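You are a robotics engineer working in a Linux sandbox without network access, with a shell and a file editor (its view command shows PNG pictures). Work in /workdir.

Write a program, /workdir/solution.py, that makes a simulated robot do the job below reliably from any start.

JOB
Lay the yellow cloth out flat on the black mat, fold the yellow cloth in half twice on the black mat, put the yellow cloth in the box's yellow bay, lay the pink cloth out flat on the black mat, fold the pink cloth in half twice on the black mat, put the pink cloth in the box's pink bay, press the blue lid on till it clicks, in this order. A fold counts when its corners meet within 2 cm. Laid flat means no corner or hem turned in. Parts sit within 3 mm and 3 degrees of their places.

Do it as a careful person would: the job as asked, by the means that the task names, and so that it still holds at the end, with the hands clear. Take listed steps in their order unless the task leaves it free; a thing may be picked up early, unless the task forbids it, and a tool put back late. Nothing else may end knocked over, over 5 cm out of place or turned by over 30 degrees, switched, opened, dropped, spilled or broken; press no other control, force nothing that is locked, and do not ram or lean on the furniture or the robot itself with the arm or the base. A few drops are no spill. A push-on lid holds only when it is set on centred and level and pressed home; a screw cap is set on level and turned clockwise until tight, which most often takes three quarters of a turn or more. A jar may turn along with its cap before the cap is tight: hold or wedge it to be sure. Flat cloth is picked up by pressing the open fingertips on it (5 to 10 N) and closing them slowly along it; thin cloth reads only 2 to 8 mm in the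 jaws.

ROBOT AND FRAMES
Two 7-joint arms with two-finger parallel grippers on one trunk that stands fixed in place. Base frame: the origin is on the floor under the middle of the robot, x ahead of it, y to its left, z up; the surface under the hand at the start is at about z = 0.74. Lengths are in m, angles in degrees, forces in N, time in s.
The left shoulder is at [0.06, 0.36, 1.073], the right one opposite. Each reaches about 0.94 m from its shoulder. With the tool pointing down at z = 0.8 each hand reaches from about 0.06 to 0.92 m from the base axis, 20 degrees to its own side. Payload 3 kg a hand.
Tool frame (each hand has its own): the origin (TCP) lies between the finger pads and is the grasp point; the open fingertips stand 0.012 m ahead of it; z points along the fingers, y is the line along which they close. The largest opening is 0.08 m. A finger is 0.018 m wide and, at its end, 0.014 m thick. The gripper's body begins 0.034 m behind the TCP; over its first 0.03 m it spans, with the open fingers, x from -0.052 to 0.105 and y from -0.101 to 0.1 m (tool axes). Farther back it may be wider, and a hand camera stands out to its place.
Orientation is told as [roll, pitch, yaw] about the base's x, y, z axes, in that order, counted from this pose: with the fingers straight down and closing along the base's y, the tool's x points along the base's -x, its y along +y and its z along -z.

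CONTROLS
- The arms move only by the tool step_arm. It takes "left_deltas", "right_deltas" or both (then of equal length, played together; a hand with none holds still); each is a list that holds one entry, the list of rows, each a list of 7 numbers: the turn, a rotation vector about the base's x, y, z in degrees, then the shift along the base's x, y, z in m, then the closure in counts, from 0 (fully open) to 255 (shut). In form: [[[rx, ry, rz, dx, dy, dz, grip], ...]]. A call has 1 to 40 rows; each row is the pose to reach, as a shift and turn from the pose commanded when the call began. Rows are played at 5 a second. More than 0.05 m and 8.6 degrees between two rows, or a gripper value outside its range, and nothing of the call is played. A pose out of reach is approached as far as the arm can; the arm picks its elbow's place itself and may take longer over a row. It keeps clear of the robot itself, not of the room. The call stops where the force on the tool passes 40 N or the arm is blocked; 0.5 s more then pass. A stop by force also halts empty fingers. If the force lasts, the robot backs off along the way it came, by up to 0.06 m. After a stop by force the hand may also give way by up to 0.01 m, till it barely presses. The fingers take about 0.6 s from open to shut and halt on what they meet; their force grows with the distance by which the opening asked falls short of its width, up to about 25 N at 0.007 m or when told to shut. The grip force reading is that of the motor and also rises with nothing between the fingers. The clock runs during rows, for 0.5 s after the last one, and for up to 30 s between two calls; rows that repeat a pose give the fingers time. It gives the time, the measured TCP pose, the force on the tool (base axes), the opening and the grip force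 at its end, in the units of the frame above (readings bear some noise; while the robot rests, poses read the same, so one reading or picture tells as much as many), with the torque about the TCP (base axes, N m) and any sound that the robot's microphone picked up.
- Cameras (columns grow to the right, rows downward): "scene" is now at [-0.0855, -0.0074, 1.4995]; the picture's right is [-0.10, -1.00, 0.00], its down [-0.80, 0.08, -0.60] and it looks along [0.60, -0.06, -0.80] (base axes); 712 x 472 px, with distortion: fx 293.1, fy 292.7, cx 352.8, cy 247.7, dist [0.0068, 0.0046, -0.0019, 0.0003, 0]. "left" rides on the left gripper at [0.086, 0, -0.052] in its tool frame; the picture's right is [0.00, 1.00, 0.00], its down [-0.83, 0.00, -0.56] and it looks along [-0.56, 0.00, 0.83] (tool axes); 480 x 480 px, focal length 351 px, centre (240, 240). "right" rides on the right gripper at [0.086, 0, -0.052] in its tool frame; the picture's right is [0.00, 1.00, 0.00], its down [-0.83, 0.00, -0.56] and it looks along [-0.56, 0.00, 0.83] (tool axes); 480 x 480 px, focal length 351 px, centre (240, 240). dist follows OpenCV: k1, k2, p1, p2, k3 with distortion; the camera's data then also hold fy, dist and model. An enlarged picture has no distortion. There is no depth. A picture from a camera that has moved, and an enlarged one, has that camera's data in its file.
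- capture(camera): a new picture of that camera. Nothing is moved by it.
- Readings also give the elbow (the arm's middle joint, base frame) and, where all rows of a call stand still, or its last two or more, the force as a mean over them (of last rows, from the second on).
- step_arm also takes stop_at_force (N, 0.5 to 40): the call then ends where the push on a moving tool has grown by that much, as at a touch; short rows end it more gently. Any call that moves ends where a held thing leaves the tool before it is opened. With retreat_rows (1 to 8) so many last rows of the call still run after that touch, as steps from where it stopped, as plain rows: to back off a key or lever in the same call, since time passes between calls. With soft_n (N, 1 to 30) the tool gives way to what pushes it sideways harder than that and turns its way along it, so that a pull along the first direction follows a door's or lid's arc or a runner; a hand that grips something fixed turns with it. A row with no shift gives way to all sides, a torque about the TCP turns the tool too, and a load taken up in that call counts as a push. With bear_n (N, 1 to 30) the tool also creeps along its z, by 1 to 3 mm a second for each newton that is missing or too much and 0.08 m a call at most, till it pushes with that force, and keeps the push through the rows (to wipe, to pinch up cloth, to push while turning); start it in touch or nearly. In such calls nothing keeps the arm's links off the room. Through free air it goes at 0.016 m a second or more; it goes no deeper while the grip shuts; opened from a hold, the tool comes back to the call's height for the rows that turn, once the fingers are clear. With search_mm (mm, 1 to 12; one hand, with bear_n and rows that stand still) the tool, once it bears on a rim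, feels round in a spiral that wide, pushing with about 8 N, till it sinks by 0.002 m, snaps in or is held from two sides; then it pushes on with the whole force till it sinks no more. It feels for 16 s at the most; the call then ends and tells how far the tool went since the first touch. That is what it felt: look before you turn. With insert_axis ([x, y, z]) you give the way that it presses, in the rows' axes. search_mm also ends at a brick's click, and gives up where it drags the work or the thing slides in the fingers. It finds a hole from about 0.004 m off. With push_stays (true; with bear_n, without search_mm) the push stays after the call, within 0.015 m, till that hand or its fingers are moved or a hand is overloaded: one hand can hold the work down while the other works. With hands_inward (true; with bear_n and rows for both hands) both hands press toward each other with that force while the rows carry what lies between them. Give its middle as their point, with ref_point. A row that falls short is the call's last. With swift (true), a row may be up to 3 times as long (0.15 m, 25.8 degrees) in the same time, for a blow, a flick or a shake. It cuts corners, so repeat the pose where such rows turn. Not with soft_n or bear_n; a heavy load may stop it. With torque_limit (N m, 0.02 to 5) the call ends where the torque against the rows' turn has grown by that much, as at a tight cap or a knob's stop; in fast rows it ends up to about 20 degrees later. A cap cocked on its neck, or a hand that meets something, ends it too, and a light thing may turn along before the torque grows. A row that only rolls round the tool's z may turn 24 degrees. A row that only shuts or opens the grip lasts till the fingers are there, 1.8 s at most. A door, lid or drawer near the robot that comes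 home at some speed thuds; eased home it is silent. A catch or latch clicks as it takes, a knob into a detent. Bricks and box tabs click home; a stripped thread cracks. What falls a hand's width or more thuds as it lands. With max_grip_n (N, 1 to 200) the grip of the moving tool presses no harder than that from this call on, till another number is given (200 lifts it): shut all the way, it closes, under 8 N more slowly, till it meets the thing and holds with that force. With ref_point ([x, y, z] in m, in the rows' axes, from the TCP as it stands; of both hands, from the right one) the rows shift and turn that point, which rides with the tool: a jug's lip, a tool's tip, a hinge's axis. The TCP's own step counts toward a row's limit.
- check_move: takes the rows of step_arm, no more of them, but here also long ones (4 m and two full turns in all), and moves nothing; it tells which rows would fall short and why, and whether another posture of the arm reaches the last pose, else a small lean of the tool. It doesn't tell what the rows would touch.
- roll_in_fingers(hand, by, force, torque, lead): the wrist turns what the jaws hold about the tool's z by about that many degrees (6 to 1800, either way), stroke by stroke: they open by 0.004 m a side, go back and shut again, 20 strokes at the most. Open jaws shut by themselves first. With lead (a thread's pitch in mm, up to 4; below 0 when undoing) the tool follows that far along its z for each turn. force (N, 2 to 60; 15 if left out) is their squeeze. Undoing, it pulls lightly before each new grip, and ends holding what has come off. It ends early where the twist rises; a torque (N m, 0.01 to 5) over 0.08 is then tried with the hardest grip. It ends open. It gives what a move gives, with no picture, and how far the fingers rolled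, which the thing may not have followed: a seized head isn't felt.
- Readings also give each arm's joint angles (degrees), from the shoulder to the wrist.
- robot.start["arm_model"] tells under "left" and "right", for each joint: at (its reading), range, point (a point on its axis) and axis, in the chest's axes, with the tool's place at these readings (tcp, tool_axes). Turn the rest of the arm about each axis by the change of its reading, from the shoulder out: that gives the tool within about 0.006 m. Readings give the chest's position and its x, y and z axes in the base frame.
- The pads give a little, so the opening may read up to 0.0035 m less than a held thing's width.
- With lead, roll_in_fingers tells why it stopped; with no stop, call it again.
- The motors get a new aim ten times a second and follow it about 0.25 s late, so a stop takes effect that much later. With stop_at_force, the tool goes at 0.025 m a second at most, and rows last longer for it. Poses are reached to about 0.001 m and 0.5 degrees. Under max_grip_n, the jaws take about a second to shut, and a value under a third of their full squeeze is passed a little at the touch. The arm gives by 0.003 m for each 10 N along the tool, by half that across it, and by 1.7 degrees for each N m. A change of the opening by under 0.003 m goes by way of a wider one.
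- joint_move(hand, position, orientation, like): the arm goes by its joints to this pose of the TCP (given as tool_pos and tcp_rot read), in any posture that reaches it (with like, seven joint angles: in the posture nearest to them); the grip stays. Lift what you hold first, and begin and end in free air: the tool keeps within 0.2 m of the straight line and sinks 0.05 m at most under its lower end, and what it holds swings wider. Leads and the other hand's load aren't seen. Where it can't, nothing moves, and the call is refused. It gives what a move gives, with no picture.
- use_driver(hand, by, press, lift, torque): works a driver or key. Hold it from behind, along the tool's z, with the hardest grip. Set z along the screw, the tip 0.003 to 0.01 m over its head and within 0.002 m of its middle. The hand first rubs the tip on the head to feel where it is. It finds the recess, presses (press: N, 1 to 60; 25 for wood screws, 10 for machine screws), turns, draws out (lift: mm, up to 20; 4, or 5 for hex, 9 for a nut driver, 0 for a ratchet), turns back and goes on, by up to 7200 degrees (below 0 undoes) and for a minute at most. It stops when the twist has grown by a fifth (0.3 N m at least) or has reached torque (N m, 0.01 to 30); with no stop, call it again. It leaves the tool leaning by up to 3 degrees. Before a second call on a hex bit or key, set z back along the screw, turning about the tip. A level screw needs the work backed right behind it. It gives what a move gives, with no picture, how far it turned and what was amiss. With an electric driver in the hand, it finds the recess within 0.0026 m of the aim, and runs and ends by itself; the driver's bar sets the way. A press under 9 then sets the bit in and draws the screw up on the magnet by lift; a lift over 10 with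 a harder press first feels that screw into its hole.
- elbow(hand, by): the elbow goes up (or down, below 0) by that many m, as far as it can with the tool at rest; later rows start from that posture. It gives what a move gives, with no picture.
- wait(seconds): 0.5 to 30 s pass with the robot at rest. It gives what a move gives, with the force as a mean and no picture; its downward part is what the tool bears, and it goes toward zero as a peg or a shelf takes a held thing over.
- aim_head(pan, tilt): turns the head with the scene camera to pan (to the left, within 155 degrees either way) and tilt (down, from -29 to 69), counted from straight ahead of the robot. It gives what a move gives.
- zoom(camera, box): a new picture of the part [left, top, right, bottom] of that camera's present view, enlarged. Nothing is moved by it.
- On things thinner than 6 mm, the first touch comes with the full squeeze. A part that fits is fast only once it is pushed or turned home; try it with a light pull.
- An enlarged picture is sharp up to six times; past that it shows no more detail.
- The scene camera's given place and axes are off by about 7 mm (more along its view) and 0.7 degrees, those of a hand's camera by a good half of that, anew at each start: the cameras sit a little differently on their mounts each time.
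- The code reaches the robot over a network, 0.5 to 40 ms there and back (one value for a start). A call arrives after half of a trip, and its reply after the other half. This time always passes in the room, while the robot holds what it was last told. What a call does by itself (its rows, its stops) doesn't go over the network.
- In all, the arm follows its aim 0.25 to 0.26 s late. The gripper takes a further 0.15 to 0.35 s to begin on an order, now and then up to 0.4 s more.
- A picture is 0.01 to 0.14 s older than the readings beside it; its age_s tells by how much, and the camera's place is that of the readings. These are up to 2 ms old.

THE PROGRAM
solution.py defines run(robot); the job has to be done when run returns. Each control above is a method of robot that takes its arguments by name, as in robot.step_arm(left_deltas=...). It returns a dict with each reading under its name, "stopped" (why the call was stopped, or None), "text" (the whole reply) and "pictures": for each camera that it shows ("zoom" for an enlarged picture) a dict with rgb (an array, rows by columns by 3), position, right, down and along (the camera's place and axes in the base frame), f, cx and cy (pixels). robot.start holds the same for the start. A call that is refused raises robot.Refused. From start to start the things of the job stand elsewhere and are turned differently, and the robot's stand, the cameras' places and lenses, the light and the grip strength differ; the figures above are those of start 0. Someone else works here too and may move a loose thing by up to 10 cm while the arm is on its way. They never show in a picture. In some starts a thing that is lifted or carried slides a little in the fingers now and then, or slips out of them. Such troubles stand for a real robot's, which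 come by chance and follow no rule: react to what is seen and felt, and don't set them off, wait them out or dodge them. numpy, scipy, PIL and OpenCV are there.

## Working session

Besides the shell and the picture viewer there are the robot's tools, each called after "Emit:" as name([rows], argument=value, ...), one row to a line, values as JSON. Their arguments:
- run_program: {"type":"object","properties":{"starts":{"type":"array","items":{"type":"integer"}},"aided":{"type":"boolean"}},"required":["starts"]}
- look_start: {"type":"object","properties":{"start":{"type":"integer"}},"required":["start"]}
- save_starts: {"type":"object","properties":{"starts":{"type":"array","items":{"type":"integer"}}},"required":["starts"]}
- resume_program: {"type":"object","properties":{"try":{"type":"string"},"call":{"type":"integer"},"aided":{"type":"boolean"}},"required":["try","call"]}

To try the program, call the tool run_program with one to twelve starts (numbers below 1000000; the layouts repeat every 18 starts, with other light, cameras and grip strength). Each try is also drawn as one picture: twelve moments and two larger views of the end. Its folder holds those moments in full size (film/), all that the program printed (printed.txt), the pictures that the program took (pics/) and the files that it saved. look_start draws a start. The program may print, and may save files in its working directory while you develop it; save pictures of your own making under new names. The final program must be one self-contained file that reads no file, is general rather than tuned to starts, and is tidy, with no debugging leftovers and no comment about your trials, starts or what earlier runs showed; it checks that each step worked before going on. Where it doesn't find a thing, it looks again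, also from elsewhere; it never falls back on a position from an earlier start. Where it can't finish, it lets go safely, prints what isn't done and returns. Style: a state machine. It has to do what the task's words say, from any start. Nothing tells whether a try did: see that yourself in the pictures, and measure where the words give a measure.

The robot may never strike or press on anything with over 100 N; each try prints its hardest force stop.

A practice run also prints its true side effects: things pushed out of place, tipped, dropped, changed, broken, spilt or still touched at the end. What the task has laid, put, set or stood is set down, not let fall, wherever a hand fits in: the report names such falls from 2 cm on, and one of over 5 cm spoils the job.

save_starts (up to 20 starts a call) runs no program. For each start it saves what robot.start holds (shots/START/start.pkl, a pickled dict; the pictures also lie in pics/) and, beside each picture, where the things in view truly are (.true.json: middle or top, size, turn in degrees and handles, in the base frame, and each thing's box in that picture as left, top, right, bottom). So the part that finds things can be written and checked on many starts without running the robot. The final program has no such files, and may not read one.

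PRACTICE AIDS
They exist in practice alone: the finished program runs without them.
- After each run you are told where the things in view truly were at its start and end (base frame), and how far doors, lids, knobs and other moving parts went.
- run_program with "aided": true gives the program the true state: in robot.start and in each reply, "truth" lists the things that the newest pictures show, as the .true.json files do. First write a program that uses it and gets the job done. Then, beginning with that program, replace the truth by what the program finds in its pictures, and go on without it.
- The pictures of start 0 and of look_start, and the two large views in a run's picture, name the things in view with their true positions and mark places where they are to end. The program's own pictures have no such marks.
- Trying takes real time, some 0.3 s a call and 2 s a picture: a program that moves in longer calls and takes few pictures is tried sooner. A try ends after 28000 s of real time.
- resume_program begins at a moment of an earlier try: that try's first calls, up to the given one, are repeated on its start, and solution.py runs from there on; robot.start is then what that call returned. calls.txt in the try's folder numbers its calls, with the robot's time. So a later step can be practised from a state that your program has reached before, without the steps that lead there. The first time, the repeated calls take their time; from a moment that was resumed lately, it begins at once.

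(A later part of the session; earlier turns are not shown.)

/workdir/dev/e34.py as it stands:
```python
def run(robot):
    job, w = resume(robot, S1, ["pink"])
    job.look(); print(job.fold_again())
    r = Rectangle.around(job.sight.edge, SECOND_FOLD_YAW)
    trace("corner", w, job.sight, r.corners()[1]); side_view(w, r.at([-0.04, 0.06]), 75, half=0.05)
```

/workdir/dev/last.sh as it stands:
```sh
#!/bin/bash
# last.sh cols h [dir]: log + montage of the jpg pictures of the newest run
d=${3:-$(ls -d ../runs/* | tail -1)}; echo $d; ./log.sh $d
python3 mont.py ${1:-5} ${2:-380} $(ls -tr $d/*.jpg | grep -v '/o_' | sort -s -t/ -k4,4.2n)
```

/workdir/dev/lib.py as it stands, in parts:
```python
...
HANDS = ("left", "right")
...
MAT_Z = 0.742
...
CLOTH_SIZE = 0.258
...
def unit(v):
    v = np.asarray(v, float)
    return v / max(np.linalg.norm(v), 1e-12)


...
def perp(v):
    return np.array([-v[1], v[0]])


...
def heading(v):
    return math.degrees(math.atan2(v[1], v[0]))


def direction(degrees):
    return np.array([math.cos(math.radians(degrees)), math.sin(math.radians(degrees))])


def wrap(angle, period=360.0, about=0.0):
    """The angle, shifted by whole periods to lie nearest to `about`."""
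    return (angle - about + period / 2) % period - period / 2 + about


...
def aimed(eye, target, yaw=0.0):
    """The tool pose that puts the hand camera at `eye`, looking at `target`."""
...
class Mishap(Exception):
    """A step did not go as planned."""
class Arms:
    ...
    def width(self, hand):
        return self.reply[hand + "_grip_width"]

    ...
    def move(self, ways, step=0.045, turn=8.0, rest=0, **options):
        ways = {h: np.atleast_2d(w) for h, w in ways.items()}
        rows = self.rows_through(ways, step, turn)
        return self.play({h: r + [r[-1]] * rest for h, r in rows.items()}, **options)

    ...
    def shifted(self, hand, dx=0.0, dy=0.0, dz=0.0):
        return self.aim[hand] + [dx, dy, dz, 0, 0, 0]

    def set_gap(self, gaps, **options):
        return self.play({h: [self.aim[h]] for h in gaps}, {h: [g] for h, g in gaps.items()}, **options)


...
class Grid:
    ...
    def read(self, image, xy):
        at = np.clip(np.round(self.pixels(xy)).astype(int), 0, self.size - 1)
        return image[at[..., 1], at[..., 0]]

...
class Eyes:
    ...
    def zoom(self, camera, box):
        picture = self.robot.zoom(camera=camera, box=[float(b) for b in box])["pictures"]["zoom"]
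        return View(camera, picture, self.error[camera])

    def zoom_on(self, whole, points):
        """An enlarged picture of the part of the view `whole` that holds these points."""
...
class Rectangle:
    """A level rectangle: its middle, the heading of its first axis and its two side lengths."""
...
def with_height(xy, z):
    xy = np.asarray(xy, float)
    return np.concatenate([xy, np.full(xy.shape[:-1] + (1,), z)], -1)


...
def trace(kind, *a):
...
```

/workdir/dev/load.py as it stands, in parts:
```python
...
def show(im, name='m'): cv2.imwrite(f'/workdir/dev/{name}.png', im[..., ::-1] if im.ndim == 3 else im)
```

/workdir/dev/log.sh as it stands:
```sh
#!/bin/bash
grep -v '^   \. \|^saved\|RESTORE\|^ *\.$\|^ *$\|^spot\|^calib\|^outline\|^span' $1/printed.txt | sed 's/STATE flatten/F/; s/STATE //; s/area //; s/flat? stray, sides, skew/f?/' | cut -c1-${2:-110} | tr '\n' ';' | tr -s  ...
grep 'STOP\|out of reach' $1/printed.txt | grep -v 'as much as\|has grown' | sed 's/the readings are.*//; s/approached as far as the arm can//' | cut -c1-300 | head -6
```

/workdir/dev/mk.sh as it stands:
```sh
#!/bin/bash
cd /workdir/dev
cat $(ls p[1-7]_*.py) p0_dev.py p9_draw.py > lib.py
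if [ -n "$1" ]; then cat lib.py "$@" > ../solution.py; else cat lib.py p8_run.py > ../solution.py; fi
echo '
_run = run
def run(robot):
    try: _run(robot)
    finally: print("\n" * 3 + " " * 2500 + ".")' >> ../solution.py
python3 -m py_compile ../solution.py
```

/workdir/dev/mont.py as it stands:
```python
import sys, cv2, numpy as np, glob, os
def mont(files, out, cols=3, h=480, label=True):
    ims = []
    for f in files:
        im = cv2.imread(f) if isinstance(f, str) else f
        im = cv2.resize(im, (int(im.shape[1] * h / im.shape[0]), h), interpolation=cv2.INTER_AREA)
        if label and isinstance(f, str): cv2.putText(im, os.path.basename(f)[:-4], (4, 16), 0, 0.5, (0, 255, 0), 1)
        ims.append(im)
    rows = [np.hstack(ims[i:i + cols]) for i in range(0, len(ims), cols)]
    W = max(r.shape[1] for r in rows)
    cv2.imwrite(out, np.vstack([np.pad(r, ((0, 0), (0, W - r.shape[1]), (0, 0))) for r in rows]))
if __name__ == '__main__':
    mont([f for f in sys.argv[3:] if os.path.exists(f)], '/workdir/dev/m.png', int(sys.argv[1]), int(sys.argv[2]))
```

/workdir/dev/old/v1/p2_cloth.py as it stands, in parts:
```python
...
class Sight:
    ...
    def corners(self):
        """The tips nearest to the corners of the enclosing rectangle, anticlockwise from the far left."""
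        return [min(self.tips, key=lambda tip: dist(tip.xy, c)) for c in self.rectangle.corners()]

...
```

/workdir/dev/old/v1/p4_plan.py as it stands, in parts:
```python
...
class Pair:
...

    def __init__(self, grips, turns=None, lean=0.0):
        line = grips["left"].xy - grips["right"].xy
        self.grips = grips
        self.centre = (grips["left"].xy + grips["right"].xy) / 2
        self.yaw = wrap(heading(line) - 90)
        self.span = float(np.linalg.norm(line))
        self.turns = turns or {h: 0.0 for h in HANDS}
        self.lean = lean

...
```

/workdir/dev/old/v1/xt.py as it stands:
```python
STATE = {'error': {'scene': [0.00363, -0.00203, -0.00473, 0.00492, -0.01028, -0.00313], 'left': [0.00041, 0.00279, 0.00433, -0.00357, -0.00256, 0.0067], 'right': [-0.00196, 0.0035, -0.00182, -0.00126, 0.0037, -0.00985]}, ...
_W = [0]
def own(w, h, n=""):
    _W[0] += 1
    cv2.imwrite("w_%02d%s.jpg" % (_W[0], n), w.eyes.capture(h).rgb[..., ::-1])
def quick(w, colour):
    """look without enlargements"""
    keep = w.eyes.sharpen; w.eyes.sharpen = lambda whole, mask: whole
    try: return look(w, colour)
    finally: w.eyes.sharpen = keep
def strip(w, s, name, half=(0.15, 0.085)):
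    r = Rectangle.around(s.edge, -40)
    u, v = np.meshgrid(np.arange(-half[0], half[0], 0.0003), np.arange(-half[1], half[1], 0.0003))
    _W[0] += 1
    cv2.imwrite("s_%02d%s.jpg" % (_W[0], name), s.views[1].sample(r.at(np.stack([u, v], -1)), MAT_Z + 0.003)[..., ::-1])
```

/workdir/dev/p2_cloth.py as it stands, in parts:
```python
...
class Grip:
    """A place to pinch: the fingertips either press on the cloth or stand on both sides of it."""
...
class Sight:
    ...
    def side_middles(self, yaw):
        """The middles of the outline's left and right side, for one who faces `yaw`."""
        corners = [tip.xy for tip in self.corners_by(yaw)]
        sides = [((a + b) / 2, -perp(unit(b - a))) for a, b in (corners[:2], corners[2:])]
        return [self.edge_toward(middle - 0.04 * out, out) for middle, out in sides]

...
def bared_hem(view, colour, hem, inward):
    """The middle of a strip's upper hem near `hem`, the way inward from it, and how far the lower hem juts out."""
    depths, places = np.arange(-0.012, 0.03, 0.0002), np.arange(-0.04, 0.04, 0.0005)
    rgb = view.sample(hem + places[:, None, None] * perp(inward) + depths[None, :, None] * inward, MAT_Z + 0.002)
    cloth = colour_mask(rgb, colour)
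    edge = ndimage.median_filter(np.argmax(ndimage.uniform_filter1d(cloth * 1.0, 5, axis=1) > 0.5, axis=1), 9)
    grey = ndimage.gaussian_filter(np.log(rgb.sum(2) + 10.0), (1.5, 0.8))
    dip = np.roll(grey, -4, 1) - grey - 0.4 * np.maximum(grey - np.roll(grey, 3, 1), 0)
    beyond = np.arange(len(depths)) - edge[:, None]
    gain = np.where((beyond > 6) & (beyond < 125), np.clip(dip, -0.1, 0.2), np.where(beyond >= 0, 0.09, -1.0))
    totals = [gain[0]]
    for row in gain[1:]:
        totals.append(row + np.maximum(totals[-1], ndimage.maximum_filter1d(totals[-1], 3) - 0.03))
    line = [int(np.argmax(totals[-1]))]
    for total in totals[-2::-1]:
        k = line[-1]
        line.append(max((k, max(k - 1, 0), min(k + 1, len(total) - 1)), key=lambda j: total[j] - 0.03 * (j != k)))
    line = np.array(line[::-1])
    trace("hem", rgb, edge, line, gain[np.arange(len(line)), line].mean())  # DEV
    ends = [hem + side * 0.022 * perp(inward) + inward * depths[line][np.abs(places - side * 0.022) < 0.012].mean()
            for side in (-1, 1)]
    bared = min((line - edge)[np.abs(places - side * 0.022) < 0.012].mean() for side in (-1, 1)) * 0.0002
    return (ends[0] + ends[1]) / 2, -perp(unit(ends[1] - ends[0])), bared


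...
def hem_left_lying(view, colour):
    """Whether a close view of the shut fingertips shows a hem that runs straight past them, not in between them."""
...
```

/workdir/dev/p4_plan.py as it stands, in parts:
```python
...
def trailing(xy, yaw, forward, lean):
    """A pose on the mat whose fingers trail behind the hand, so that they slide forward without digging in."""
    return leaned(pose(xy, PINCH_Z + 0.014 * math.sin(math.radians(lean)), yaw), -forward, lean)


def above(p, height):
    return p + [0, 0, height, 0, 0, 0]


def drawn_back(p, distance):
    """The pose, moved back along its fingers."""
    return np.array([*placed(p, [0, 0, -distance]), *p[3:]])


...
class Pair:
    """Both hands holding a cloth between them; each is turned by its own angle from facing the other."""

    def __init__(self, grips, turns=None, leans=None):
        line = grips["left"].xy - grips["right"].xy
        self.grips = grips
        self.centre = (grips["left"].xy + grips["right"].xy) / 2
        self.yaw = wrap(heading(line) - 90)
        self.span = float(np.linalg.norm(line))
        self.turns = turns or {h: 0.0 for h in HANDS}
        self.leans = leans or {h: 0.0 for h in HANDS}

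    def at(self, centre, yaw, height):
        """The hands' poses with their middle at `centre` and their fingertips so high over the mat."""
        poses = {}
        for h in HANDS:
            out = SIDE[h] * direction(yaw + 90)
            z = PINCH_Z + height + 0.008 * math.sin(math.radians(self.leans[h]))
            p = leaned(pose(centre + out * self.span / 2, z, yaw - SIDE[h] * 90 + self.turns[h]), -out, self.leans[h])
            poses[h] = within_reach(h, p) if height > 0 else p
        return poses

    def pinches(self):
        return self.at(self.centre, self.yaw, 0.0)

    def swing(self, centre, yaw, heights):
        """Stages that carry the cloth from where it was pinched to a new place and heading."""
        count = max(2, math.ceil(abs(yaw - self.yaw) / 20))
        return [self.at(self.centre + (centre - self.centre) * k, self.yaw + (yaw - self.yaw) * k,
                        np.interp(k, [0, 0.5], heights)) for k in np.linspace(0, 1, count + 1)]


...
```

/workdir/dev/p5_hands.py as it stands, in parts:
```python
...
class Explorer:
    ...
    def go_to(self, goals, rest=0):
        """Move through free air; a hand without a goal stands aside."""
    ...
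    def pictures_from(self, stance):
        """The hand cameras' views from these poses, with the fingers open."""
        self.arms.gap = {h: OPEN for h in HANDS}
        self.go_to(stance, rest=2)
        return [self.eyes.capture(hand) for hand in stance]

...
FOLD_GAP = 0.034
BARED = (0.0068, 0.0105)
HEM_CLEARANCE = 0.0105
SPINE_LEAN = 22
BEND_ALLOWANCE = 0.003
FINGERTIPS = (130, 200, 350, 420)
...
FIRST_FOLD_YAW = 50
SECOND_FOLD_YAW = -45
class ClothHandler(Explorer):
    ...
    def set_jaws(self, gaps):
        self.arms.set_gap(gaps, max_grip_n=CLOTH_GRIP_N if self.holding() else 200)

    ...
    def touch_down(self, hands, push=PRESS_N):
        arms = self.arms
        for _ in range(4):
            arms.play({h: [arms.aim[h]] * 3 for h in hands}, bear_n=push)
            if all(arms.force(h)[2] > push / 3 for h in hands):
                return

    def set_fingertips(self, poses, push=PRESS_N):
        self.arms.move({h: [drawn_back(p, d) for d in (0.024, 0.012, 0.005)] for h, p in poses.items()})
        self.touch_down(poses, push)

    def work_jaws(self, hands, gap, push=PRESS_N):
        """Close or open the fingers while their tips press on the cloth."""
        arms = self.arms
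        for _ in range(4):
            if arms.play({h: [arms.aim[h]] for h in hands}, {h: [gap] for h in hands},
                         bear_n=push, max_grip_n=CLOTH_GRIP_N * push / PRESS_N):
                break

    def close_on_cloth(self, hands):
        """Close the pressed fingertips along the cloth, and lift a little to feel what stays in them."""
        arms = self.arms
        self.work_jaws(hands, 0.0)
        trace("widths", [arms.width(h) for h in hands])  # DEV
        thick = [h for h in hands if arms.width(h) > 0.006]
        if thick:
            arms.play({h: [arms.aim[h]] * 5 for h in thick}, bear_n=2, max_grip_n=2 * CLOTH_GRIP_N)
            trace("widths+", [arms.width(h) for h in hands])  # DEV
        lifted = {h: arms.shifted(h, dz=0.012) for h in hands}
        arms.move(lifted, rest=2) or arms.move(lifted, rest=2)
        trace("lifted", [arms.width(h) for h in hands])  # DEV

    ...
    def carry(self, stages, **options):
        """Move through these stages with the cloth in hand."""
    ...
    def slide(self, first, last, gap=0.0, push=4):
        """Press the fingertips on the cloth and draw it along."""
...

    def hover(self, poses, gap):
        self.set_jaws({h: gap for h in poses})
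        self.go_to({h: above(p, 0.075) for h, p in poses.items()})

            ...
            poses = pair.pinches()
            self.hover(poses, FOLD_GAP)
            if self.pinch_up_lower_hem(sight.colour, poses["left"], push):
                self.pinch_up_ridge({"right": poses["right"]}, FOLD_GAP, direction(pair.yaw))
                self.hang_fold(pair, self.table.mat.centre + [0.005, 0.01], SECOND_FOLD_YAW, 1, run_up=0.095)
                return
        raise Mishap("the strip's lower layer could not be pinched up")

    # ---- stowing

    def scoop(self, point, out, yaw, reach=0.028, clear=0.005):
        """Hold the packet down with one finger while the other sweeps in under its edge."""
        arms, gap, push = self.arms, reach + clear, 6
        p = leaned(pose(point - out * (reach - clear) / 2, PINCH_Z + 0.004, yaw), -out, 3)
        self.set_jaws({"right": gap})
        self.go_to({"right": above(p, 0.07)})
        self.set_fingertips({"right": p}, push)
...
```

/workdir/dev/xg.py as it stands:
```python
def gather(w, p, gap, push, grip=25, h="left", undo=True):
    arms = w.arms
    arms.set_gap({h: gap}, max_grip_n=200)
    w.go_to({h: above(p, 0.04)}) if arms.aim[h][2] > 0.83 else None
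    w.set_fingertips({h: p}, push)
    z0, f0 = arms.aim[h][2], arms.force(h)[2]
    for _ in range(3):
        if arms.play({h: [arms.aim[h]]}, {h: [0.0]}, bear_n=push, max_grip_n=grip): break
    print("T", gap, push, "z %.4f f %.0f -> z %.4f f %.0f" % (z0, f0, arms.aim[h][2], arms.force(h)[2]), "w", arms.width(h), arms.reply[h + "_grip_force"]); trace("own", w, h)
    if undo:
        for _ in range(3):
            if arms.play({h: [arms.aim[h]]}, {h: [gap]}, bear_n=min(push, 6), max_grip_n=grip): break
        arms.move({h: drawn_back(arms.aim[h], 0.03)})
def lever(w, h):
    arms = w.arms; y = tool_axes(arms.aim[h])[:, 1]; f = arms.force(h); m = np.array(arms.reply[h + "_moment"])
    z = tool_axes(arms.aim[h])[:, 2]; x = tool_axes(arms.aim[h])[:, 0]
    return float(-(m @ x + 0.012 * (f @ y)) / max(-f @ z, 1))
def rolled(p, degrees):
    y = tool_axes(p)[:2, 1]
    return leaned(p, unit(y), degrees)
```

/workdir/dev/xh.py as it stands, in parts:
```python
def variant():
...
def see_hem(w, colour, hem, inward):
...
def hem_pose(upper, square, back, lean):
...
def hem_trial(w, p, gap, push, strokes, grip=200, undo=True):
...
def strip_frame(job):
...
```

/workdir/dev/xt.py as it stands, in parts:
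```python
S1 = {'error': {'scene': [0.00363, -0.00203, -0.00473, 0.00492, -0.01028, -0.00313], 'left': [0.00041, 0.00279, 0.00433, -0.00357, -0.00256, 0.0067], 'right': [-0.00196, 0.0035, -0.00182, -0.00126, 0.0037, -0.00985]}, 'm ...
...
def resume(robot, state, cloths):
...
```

```bash
cd /workdir/dev; ./log.sh ../runs/067_start1; ./log.sh ../runs/068_start1; python3 mont.py 6 230 ../runs/067_start1/*own*.jpg ../runs/068_start1/*own*.jpg
```

```text
VARIANT 0; 0.0318 [0.2583 0.1266] yaw -40 fill 0.973 at [0.538 0.074];bared 0.0080 1.6; stroke 0 0.0 lever 0.002 w 0.0 [-2. 2. 6.]; lifted 0.0; stroke 0 0.0 lever -0.013 w 0.0 [-1. 1. 5.]; lifted 0.0;

VARIANT 1; 0.0318 [0.2583 0.1267] yaw -40 fill 0.972 at [0.538 0.074];bared 0.0080 1.4; stroke 2 0.054 lever -0.042 w 0.0541 [-2. 3. 6.]; stroke -2 0.042 lever 0.038 w 0.0406 [ 0. -1. 6.]; stroke 0 0.03 lever 0.003 w 0.0296 [-3. 0. 6.]; stroke 0 0.0 lever -0.003 w 0.0039 [-0. -2. 4.]; lifted 0.0042;
```

View /workdir/dev/m.png

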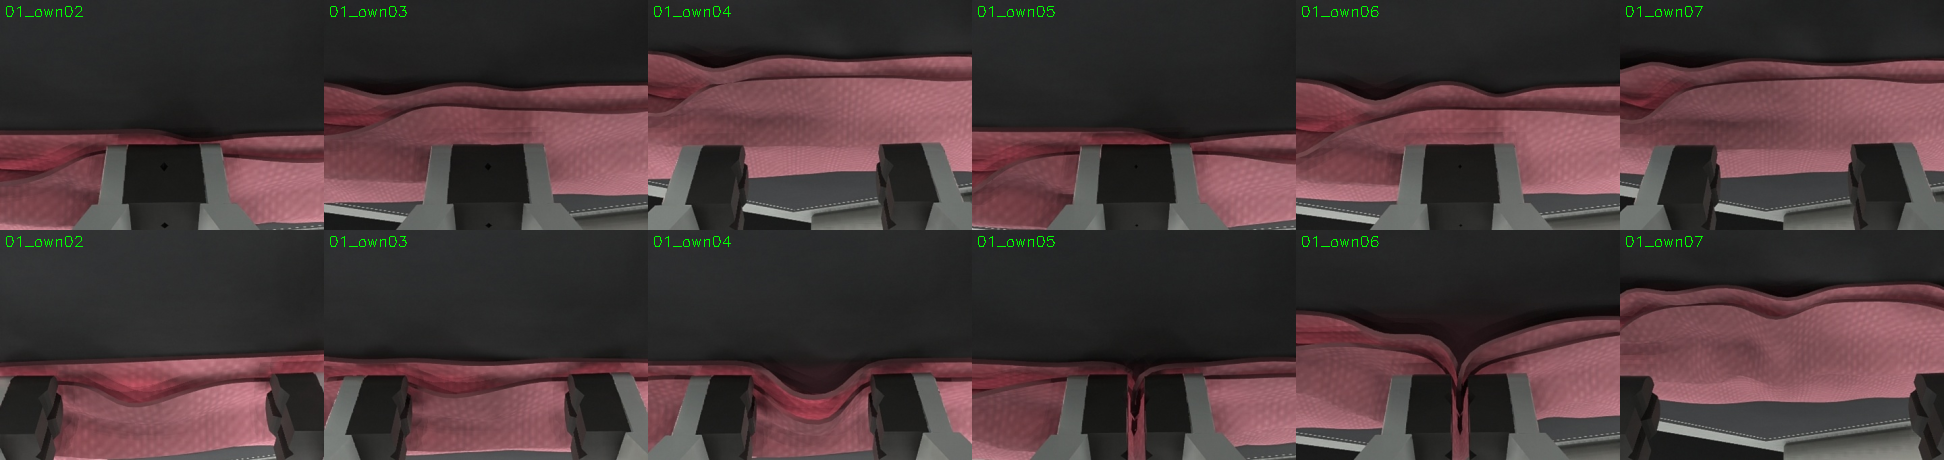

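```bash
cd /workdir/dev; cat > e41.py <<'EOF'
def run(robot):
    job, w = resume(robot, S1, ["pink"]); k = variant()
    hem, inward = strip_frame(job)
    upper, square, bared = see_hem(w, "pink", hem, inward)
    p = hem_pose(upper, square, 0.003, 22)
    hem_trial(w, p, 0.066, 5, [(0, 0.054), (0, 0.042), (0, 0.03), (0, 0.0)])
EOF
echo 0 > variant.txt; ./mk.sh p8_run.py xt.py xg.py xh.py e41.py; sed -i 's/" " \* 2500/" " * 2100/' mk.sh
```

```text
(no output)
```

Emit:
resume_program(try="060_start1", call=294)

```text
start 1: the program ran to its end; ended at 354 s after 33 calls; force stops 0; side effects: none; picture: runs/069_start1/film.png
truly, at the start (base frame, m): yellow cloth middle [0.449, 0.402, 0.761]; black mat top [0.545, 0.07, 0.742], turned -90.0 degrees; box's yellow bay top [0.467, -0.205, 0.744], turned -90.0 degrees; pink cloth middle [0.72, 0.404, 0.755]; box's pink bay top [0.642, -0.205, 0.744], turned -90.0 degrees; blue lid middle [0.555, -0.412, 0.757], turned -93.0 degrees; grey wipe box middle [0.555, -0.205, 0.76], turned -90.0 degrees; folded work t-shirt middle [0.575, 0.728, 0.769], turned -89.0 degrees; folded work t-shirt middle [0.571, 0.718, 0.749], turned -91.0 degrees
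truly, at the end (base frame, m): yellow cloth middle [0.449, 0.402, 0.761]; black mat top [0.545, 0.07, 0.742], turned -90.0 degrees; box's yellow bay top [0.467, -0.205, 0.744], turned -90.0 degrees; pink cloth middle [0.541, 0.076, 0.746]; box's pink bay top [0.642, -0.205, 0.744], turned -90.0 degrees; blue lid middle [0.555, -0.412, 0.757], turned -93.0 degrees; grey wipe box middle [0.555, -0.205, 0.76], turned -90.0 degrees; ring nut middle [0.49, -0.625, 0.744], turned -90.0 degrees; yellow knob middle [0.565, -0.615, 0.749], turned -160.0 degrees; thumb nut middle [0.425, -0.66, 0.746], turned -90.0 degrees; ring nut middle [0.49, -0.672, 0.744], turned -90.0 degrees; blue knob middle [0.565, -0.667, 0.749], turned -110.0 degrees; thumb nut middle [0.425, -0.72, 0.746], turned -90.0 degrees; ring nut middle [0.49, -0.719, 0.744], turned -90.0 degrees; red knob middle [0.565, -0.719, 0.749], turned -50.0 degrees; ring nut middle [0.49, -0.766, 0.744], turned -90.0 degrees
                                                                                                                                                                                                                                                                                                                                                                                                                                                                                                                                                                                                                                                                                                                                                                                                                                                                                                                                                                                                                                                                                                                                                                                                                                                                                                                                                                                                                                                            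                                                                                                                                                                                                                                                                                                                                                                                                                                                                                                                                                                                                                                                                                                                                                                                                                                                                                                                                                                                                                                                                                                                                      .
```

Emit:
resume_program(try="056_start1", call=294)

```text
start 1: the program ran to its end; ended at 357 s after 33 calls; force stops 0; side effects: none; picture: runs/070_start1/film.png
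truly, at the start (base frame, m): yellow cloth middle [0.449, 0.402, 0.761]; black mat top [0.545, 0.07, 0.742], turned -90.0 degrees; box's yellow bay top [0.467, -0.205, 0.744], turned -90.0 degrees; pink cloth middle [0.72, 0.404, 0.755]; box's pink bay top [0.642, -0.205, 0.744], turned -90.0 degrees; blue lid middle [0.555, -0.412, 0.757], turned -93.0 degrees; grey wipe box middle [0.555, -0.205, 0.76], turned -90.0 degrees; folded work t-shirt middle [0.575, 0.728, 0.769], turned -89.0 degrees; folded work t-shirt middle [0.571, 0.718, 0.749], turned -91.0 degrees
truly, at the end (base frame, m): yellow cloth middle [0.449, 0.402, 0.761]; black mat top [0.545, 0.07, 0.742], turned -90.0 degrees; box's yellow bay top [0.467, -0.205, 0.744], turned -90.0 degrees; pink cloth middle [0.543, 0.078, 0.748]; box's pink bay top [0.642, -0.205, 0.744], turned -90.0 degrees; blue lid middle [0.555, -0.412, 0.757], turned -93.0 degrees; grey wipe box middle [0.555, -0.205, 0.76], turned -90.0 degrees; ring nut middle [0.49, -0.625, 0.744], turned -90.0 degrees; yellow knob middle [0.565, -0.615, 0.749], turned -160.0 degrees; thumb nut middle [0.425, -0.66, 0.746], turned -90.0 degrees; ring nut middle [0.49, -0.672, 0.744], turned -90.0 degrees; blue knob middle [0.565, -0.667, 0.749], turned -110.0 degrees; thumb nut middle [0.425, -0.72, 0.746], turned -90.0 degrees; ring nut middle [0.49, -0.719, 0.744], turned -90.0 degrees; red knob middle [0.565, -0.719, 0.749], turned -50.0 degrees; ring nut middle [0.49, -0.766, 0.744], turned -90.0 degrees
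                                                                                                                                                                                                                                                                                                                                                                                                                                                                                                                                                                                                                                                                                                                                                                                                                                                                                                                                                                                                                                                                                                                                                                                                                                                                                                                                                                                                                                                                                                                                                                                                                                                                                                                                                                                                                                                                                                                                                                                                                                                                                                                                                                                                                                                                                                                                                                                                                                                                                                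                                                                                                  .
```

```bash
cd /workdir/dev; ./log.sh ../runs/069_start1; ./log.sh ../runs/070_start1; python3 mont.py 6 200 ../runs/069_start1/*own*.jpg ../runs/070_start1/*own*.jpg
```

```text
VARIANT 0; 0.0318 [0.2584 0.1266] yaw -40 fill 0.973 at [0.538 0.074];bared 0.0080 2.0; stroke 0 0.054 lever -0.020 w 0.0536 [-1. 1. 6.]; stroke 0 0.042 lever -0.022 w 0.0415 [-2. 2. 6.]; stroke 0 0.03 lever -0.032 w 0.0289 [-2. 2. 7.]; stroke 0 0.0 lever -0.016 w 0.0079 [-2. 1. 6.]; lifted 0.0074;

VARIANT 1; 0.0320 [0.258 0.128] yaw -41 fill 0.969 at [0.538 0.074];bared 0.0116 2.3; stroke 0 0.054 lever -0.014 w 0.0535 [0. 1. 7.]; stroke 0 0.042 lever -0.032 w 0.041 [-1. 0. 5.]; stroke 0 0.03 lever -0.009 w 0.0299 [-0. -1. 3.]; stroke 0 0.0 lever -0.010 w 0.0042 [ 1. -0. 7.]; lifted 0.0038;
```

View /workdir/dev/m.png

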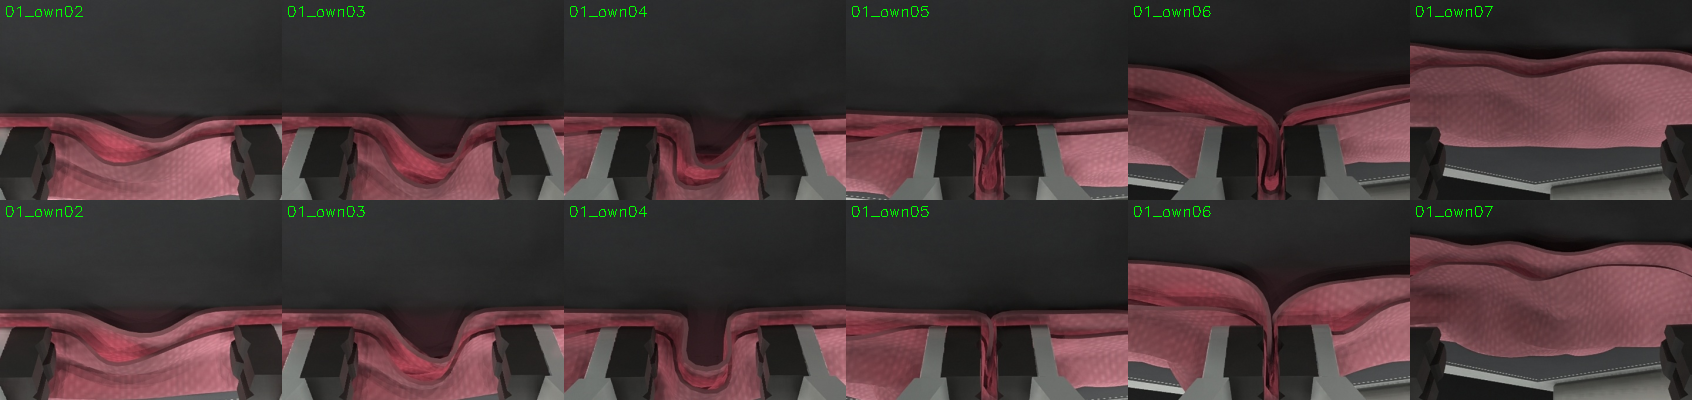

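```bash
cd /workdir/dev; cp p5_hands.py old/p5_v3.py; python3 - <<'EOF'
import re
s = open("p5_hands.py").read()
a = s.index("    def hover(self"); b = s.index("    # ---- stowing")
s = s[:a] + '''    def gather_ridge(self, poses, gap):
        """Gather the cloth at both ends of a line across it; whether both hands hold a clean ridge."""
        arms = self.arms
        self.set_jaws({h: gap for h in HANDS})
        self.go_to({h: above(p, 0.075) for h, p in poses.items()})
        self.set_fingertips(poses)
        self.work_jaws(HANDS, 0.0)
        trace("ridge", [arms.width(h) for h in HANDS])  # DEV
        arms.move({h: arms.shifted(h, dz=0.015) for h in HANDS}, rest=2)
        trace("lifted", [arms.width(h) for h in HANDS])  # DEV
        return all(0.001 < arms.width(h) < 0.012 for h in HANDS)

    def ungather(self, poses, gap):
        """Spread a gathered ridge out again."""
        self.arms.move({h: above(p, 0.005) for h, p in poses.items()})
        self.touch_down(HANDS)
        self.work_jaws(HANDS, gap)
        self.arms.move({h: drawn_back(self.arms.aim[h], 0.03) for h in HANDS})

    def hang_fold(self, pair, gap, centre, yaw, way, run_up):
        """Lift the pinched middle line so that the cloth's halves hang, and trail them down on the mat."""
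        arms, half, ridge = self.arms, CLOTH_SIZE / 2, gap / 2
        forward, top = way * direction(yaw), half - ridge + 0.032
        end = centre + forward * (half / 2 - ridge + 0.011)
        self.carry([pair.at(pair.centre, pair.yaw, top)], step=0.03)
        trace("hang", self)  # DEV
        self.carry(pair.swing(end - forward * (top + run_up), yaw, (top, top))[1:], rest=3)
        self.carry([pair.at(end - forward * short, yaw, height)
                    for short, height in ((run_up - 0.025, 0.028), (0.002, 0.016), (0.0, 0.008))], step=0.025)
        arms.set_gap({h: 0.024 for h in HANDS})
        arms.move({h: [arms.shifted(h, *(forward * ahead), up)
                       for ahead, up in ((ridge - 0.011, 0.01), (ridge - 0.002, 0.03), (ridge, 0.08))] for h in HANDS})

    def fold_square(self, sight):
        """Halve the flat cloth; the strip comes to lie aslant, with its open side to the left."""
        left, right = sight.side_middles(0)
        across = unit(left - right)
        pair = Pair({"left": Grip(left - across * 0.012), "right": Grip(right + across * 0.012)})
        if not self.gather_ridge(pair.pinches(), FOLD_GAP):
            self.ungather(pair.pinches(), FOLD_GAP)
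            raise Mishap("the cloth's middle was not pinched up")
        self.hang_fold(pair, FOLD_GAP, self.table.mat.centre + [0, 0.008], FIRST_FOLD_YAW, -1, run_up=0.04)

    def bare_lower_hem(self, colour, hem, inward):
        """Shift the middle of the strip's upper hem till the fingertips have just room on the lower layer."""
        yaw, extra = wrap(heading(inward), about=-90), 0.0
        for _ in range(6):
            whole = self.pictures_from({"left": aimed([*(hem - inward * 0.04), MAT_Z + 0.17], [*hem, MAT_Z], yaw)})[0]
            close = self.eyes.zoom_on(whole, with_height(Rectangle(hem, yaw, (0.06, 0.11)).corners(), MAT_Z))
            upper, square, bared = bared_hem(close, colour, hem, inward)
            hem = upper - inward * bared.mean()
            trace("bared", bared, round(wrap(heading(square) - yaw), 1))  # DEV
            if bared.min() > BARED[0] and bared.mean() < BARED[1]:
                return upper, square
            push = np.mean(BARED) - bared.min() + extra if bared.min() <= BARED[0] else np.mean(BARED) - bared.mean()
            extra += 0.0015
            first, last = ({"left": trailing(upper + inward * (0.004 + d), yaw, inward, 10)} for d in (0.0, push))
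            self.slide(first, last, gap=HEM_GAP)
        raise Mishap("the strip's lower hem does not come free")

    def fold_strip(self, sight):
        """Halve the strip; whether it was lifted. The packet comes to lie with this fold toward the box."""
        hem, spine = sight.side_middles(FIRST_FOLD_YAW - 90)
        inward = unit(spine - hem)
        spare = -BEND_ALLOWANCE * perp(inward)
        upper, square = self.bare_lower_hem(sight.colour, hem + spare, inward)
        pair = Pair({"left": Grip(upper - square * HEM_CLEARANCE), "right": Grip(spine - inward * 0.012 + spare)},
                    {"left": wrap(heading(square) - heading(inward)), "right": 0.0}, STRIP_LEAN)
        gathered = self.gather_ridge(pair.pinches(), HEM_GAP)
        trace("own", self, "left")  # DEV
        if not gathered or hem_left_lying(self.eyes.zoom("left", FINGERTIPS), sight.colour):
            self.ungather(pair.pinches(), HEM_GAP)
            raise Mishap("the strip's lower layer was not pinched up")
        self.hang_fold(pair, HEM_GAP, self.table.mat.centre + [0.005, 0.01], SECOND_FOLD_YAW, 1, run_up=0.07)

''' + s[b:]
s = s.replace("BARED = (0.0068, 0.0105)\nHEM_CLEARANCE = 0.0105\nSPINE_LEAN = 22", "HEM_GAP = 0.064\nBARED = (0.007, 0.0115)\nHEM_CLEARANCE = 0.003\nSTRIP_LEAN = 22")
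open("p5_hands.py", "w").write(s)
s = open("p4_plan.py").read()
s = s.replace("turns=None, leans=None", "turns=None, lean=0.0").replace("self.leans = leans or {h: 0.0 for h in HANDS}", "self.lean = lean").replace("self.leans[h]", "self.lean")
open("p4_plan.py", "w").write(s)
s = open("p2_cloth.py").read()
s = s.replace("np.arange(-0.04, 0.04, 0.0005)", "np.arange(-0.05, 0.05, 0.0005)")
a = s.index("    ends = [hem + side * 0.022"); b = s.index("    return (ends[0] + ends[1]) / 2")
s = s[:a] + '''    spots = {place: np.abs(places - place) < 0.012 for place in (-0.036, 0.036)}
    ends = [hem + place * perp(inward) + inward * depths[line][near].mean() for place, near in spots.items()]
    bared = np.array([(depths[line] - depths[edge])[near].mean() for near in spots.values()])
''' + s[b:]
open("p2_cloth.py", "w").write(s)
EOF
./mk.sh p8_run.py xt.py e34.py
```

```text
(no output)
```

Emit:
resume_program(try="056_start1", call=254)

```text
start 1: the program crashed; ended at 332 s after 42 calls; force stops 0; side effects: none; picture: runs/071_start1/film.png
truly, at the start (base frame, m): yellow cloth middle [0.449, 0.402, 0.761]; black mat top [0.545, 0.07, 0.742], turned -90.0 degrees; box's yellow bay top [0.467, -0.205, 0.744], turned -90.0 degrees; pink cloth middle [0.72, 0.404, 0.755]; box's pink bay top [0.642, -0.205, 0.744], turned -90.0 degrees; blue lid middle [0.555, -0.412, 0.757], turned -93.0 degrees; grey wipe box middle [0.555, -0.205, 0.76], turned -90.0 degrees; folded work t-shirt middle [0.575, 0.728, 0.769], turned -89.0 degrees; folded work t-shirt middle [0.571, 0.718, 0.749], turned -91.0 degrees
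truly, at the end (base frame, m): yellow cloth middle [0.449, 0.402, 0.761]; black mat top [0.545, 0.07, 0.742], turned -90.0 degrees; box's yellow bay top [0.467, -0.205, 0.744], turned -90.0 degrees; pink cloth middle [0.534, 0.074, 0.747]; box's pink bay top [0.642, -0.205, 0.744], turned -90.0 degrees; blue lid middle [0.555, -0.412, 0.757], turned -93.0 degrees; grey wipe box middle [0.555, -0.205, 0.76], turned -90.0 degrees
                                                                                                                                                                                                                                                                                                                                                                                                                                                                                                                                                                                                                                                                                                                                                                                                                                                                                                                                                                                                                                                                                                                                                                                                                                                                                                                                                                                                                                                                                                                                                                                                                                                                                                                                                                                                                    .
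Traceback (most recent call last):
  File "solution.py", line 1980, in run
    try: _run(robot)
         ~~~~^^^^^^^
  File "solution.py", line 1974, in run
    job.look(); print(job.fold_again())
                      ~~~~~~~~~~~~~~^^
  File "solution.py", line 1893, in fold_again
    self.worker.fold_strip(self.sight)
    ~~~~~~~~~~~~~~~~~~~~~~^^^^^^^^^^^^
  File "solution.py", line 1508, in fold_strip
    raise Mishap("the strip's lower layer was not pinched up")
<run_path>.Mishap: the strip's lower layer was not pinched up
```

```bash
cd /workdir/dev; ./last.sh 4 300
```

```text
../runs/071_start1
```

View /workdir/dev/m.png

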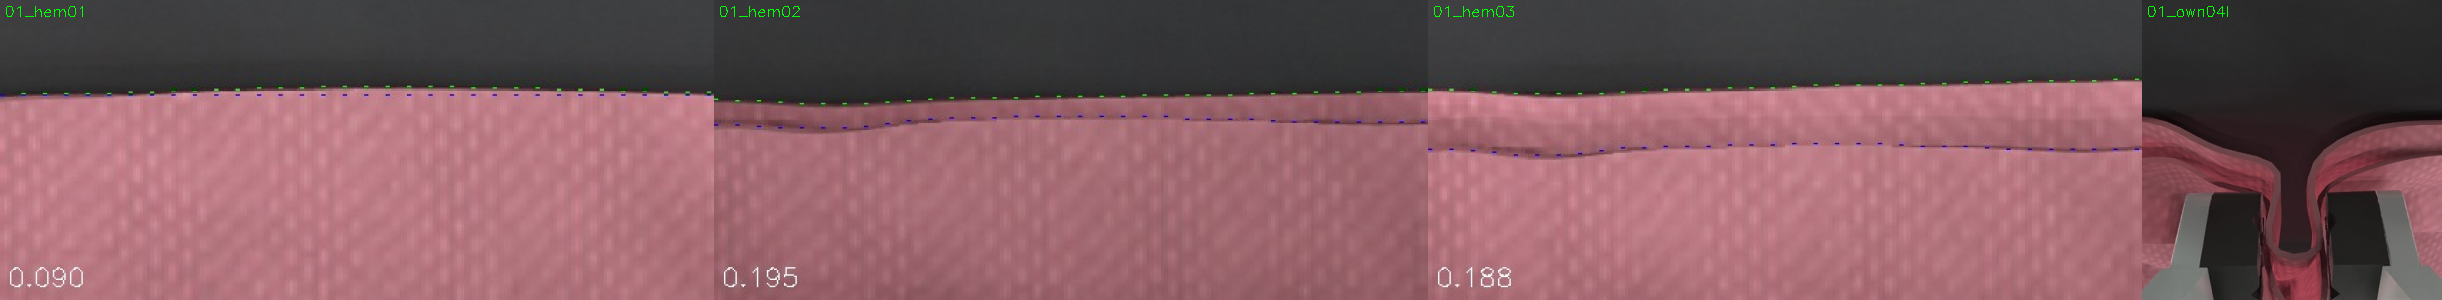

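```bash
cd /workdir/dev; python3 - <<'EOF'
s = open("p5_hands.py").read()
old = s[s.index("        self.work_jaws(HANDS, 0.0)\n        trace(\"ridge\""):s.index("    def ungather")]
s = s.replace(old, '''        self.close_on_cloth(HANDS)
        return all(0.001 < arms.width(h) < 0.016 for h in HANDS)

''')
s = s.replace("lifted = {h: arms.shifted(h, dz=0.012) for h in hands}", "lifted = {h: arms.shifted(h, dz=0.014) for h in hands}")
open("p5_hands.py", "w").write(s)
EOF
sed -i 's/^    try: _run(robot)$/    try: _run(robot)\n    except Mishap as e: print("MISHAP", e)/' mk.sh
./mk.sh p8_run.py xt.py e34.py; grep -n 'zoom' ../runs/071_start1/calls.txt | tail -4
```

```text
267:267 301.9 s zoom
276:276 309.2 s zoom
285:285 316.2 s zoom
292:292 327.9 s zoom
```

Emit:
resume_program(try="056_start1", call=254)

```text
start 1: the program ran to its end; ended at 347 s after 65 calls; force stops 0; side effects: none; picture: runs/072_start1/film.png
truly, at the start (base frame, m): yellow cloth middle [0.449, 0.402, 0.761]; black mat top [0.545, 0.07, 0.742], turned -90.0 degrees; box's yellow bay top [0.467, -0.205, 0.744], turned -90.0 degrees; pink cloth middle [0.72, 0.404, 0.755]; box's pink bay top [0.642, -0.205, 0.744], turned -90.0 degrees; blue lid middle [0.555, -0.412, 0.757], turned -93.0 degrees; grey wipe box middle [0.555, -0.205, 0.76], turned -90.0 degrees; folded work t-shirt middle [0.575, 0.728, 0.769], turned -89.0 degrees; folded work t-shirt middle [0.571, 0.718, 0.749], turned -91.0 degrees
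truly, at the end (base frame, m): yellow cloth middle [0.449, 0.402, 0.761]; black mat top [0.545, 0.07, 0.742], turned -90.0 degrees; box's yellow bay top [0.467, -0.205, 0.744], turned -90.0 degrees; pink cloth middle [0.555, 0.093, 0.746]; box's pink bay top [0.642, -0.205, 0.744], turned -90.0 degrees; blue lid middle [0.555, -0.412, 0.757], turned -93.0 degrees; grey wipe box middle [0.555, -0.205, 0.76], turned -90.0 degrees; ring nut middle [0.49, -0.625, 0.744], turned -90.0 degrees; yellow knob middle [0.565, -0.615, 0.749], turned -160.0 degrees; thumb nut middle [0.425, -0.66, 0.746], turned -90.0 degrees; ring nut middle [0.49, -0.672, 0.744], turned -90.0 degrees; blue knob middle [0.565, -0.667, 0.749], turned -110.0 degrees; thumb nut middle [0.425, -0.72, 0.746], turned -90.0 degrees; ring nut middle [0.49, -0.719, 0.744], turned -90.0 degrees; red knob middle [0.565, -0.719, 0.749], turned -50.0 degrees; ring nut middle [0.49, -0.766, 0.744], turned -90.0 degrees
-0.479, 1.081] [0, 0, 0] F[-1, 0, 0] w0.0801 g0 {'bear_n': 4} 
   . t=345.4 r80 L [0.58, 0.129, 0.757] [0, 10, -130] F[0, -1, 2] w0.0636 g1 R [0.451, -0.479, 1.081] [0, 0, 0] F[0, 1, 1] w0.0801 g0 {'bear_n': 4} 
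   . t=346.6 r82 L [0.579, 0.13, 0.827] [0, 10, -130] F[0, 0, 0] w0.0636 g0 R [0.451, -0.479, 1.081] [0, 0, 0] F[0, 0, 0] w0.0801 g0  
MISHAP the strip's lower hem does not come free



                                                                                                                                                                                                                                                                                                                                                                                                                                                                                                                                                                                                                                                                                                                                                                                                                                                                                                                                                                                                                                                                                                                                                                                                                                                                                                                                                                                                                                                                                                                                                                                                                                                                                                                                                                                                                                                                                                                                                                                                                                                                                                                                                                                    .
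```

```bash
cd /workdir/dev; d=$(ls -d ../runs/* | tail -1); ./log.sh $d; python3 mont.py 5 330 $(ls -tr $d/*.jpg | grep -v _hem)
```

```text
 0.0319 [0.258 0.1261] yaw -40 fill 0.979 at [0.539 0.075];bared [0.0254, 0.0261] 0.0;bared [0.0, 0.0] 0.0;bared [0.0002, 0.0011] 0.0;bared [0.0255, 0.0262] -0.0;bared [0.0, 0.0] 0.0;bared [0.0254, 0.0258] -0.0;MISHAP the strip's lower hem does not come free;

Traceback (most recent call last):
  File "/workdir/dev/mont.py", line 13, in <module>
    mont([f for f in sys.argv[3:] if os.path.exists(f)], '/workdir/dev/m.png', int(sys.argv[1]), int(sys.argv[2]))
    ~~~~^^^^^^^^^^^^^^^^^^^^^^^^^^^^^^^^^^^^^^^^^^^^^^^^^^^^^^^^^^^^^^^^^^^^^^^^^^^^^^^^^^^^^^^^^^^^^^^^^^^^^^^^^^
  File "/workdir/dev/mont.py", line 10, in mont
    W = max(r.shape[1] for r in rows)
ValueError: max() iterable argument is empty
```

View /workdir/dev/m.png

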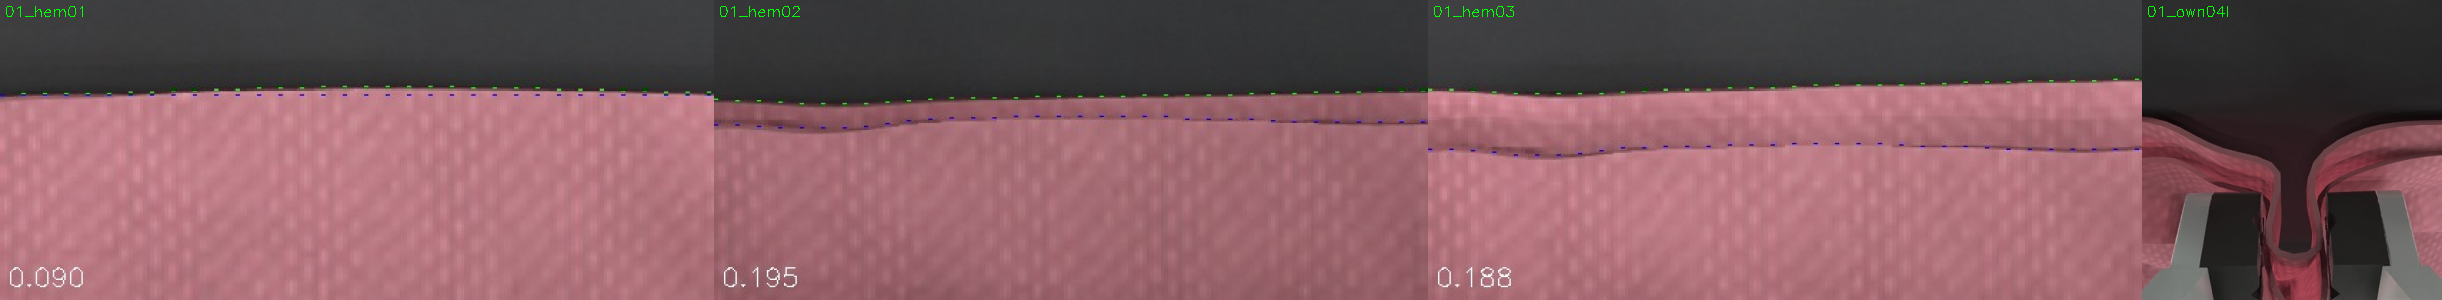

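```bash
cd /workdir/dev; python3 - <<'EOF'
s = open("p2_cloth.py").read()
old = "    gain = np.where((beyond > 6) & (beyond < 125), np.clip(dip, -0.1, 0.2), np.where(beyond >= 0, 0.09, -1.0))"
assert old in s
s = s.replace(old, "    gain = np.select([(beyond < 0) | (beyond > 125), beyond <= 6], [-1.0, 0.09], np.clip(dip, -0.1, 0.2))")
open("p2_cloth.py", "w").write(s)
EOF
sed -i 's/" " \* 2100/" " * 2500/' mk.sh
cat > show.sh <<'EOF'
#!/bin/bash
# show.sh cols h [dir] [exclude regex]
d=${3:-$(ls -d ../runs/* | tail -1)}; echo $d; ./log.sh $d; python3 mont.py $1 $2 $(ls -tr $d/*.jpg | grep -v "${4:-_hem}"); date
EOF
chmod +x show.sh; ./mk.sh p8_run.py xt.py e34.py
```

```text
(no output)
```

Emit:
resume_program(try="056_start1", call=254)

```text
start 1: the program ran to its end; ended at 354 s after 57 calls; force stops 0; side effects: none; picture: runs/073_start1/film.png
truly, at the start (base frame, m): yellow cloth middle [0.449, 0.402, 0.761]; black mat top [0.545, 0.07, 0.742], turned -90.0 degrees; box's yellow bay top [0.467, -0.205, 0.744], turned -90.0 degrees; pink cloth middle [0.72, 0.404, 0.755]; box's pink bay top [0.642, -0.205, 0.744], turned -90.0 degrees; blue lid middle [0.555, -0.412, 0.757], turned -93.0 degrees; grey wipe box middle [0.555, -0.205, 0.76], turned -90.0 degrees; folded work t-shirt middle [0.575, 0.728, 0.769], turned -89.0 degrees; folded work t-shirt middle [0.571, 0.718, 0.749], turned -91.0 degrees
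truly, at the end (base frame, m): yellow cloth middle [0.449, 0.402, 0.761]; black mat top [0.545, 0.07, 0.742], turned -90.0 degrees; box's yellow bay top [0.467, -0.205, 0.744], turned -90.0 degrees; pink cloth middle [0.548, 0.074, 0.749]; box's pink bay top [0.642, -0.205, 0.744], turned -90.0 degrees; blue lid middle [0.555, -0.412, 0.757], turned -93.0 degrees; ring nut middle [0.49, -0.625, 0.744], turned -90.0 degrees; yellow knob middle [0.565, -0.615, 0.749], turned -160.0 degrees; thumb nut middle [0.425, -0.66, 0.746], turned -90.0 degrees; ring nut middle [0.49, -0.672, 0.744], turned -90.0 degrees; blue knob middle [0.565, -0.667, 0.749], turned -110.0 degrees; thumb nut middle [0.425, -0.72, 0.746], turned -90.0 degrees; ring nut middle [0.49, -0.719, 0.744], turned -90.0 degrees; red knob middle [0.565, -0.719, 0.749], turned -50.0 degrees; grey wipe box middle [0.555, -0.205, 0.76], turned -90.0 degrees; ring nut middle [0.49, -0.766, 0.744], turned -90.0 degrees
                                                                                                                                                                                                                                                                                                                                                                                                                                                                                                                                                                                                                                                                                                                                                                                                                                                                                                                                                                                                                                                                                                                                                                                                                                                                                                                                                                                                                                                            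                                                                                                                                                                                                                                                                                                                                                                                                                                                                                                                                                                                                                                                                                                                                                                                                                                                                                                                                                                                                                                                                                                                                      .
```

```bash
cd /workdir/dev; ./show.sh 5 330
```

```text
../runs/073_start1
 0.0319 [0.2579 0.1262] yaw -39 fill 0.980 at [0.539 0.075];bared [0.0004, 0.0006] 0.2;bared [0.0039, 0.005] 0.3;bared [0.0093, 0.0106] 0.2;widths [0.0045, 0.0024];lifted [0.0043, 0.0025];cusp 0.0625; 0.0158 [0.132 0.1336] yaw 44 fill 0.895 at [0.544 0.072];stow;

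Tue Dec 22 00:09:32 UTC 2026
```

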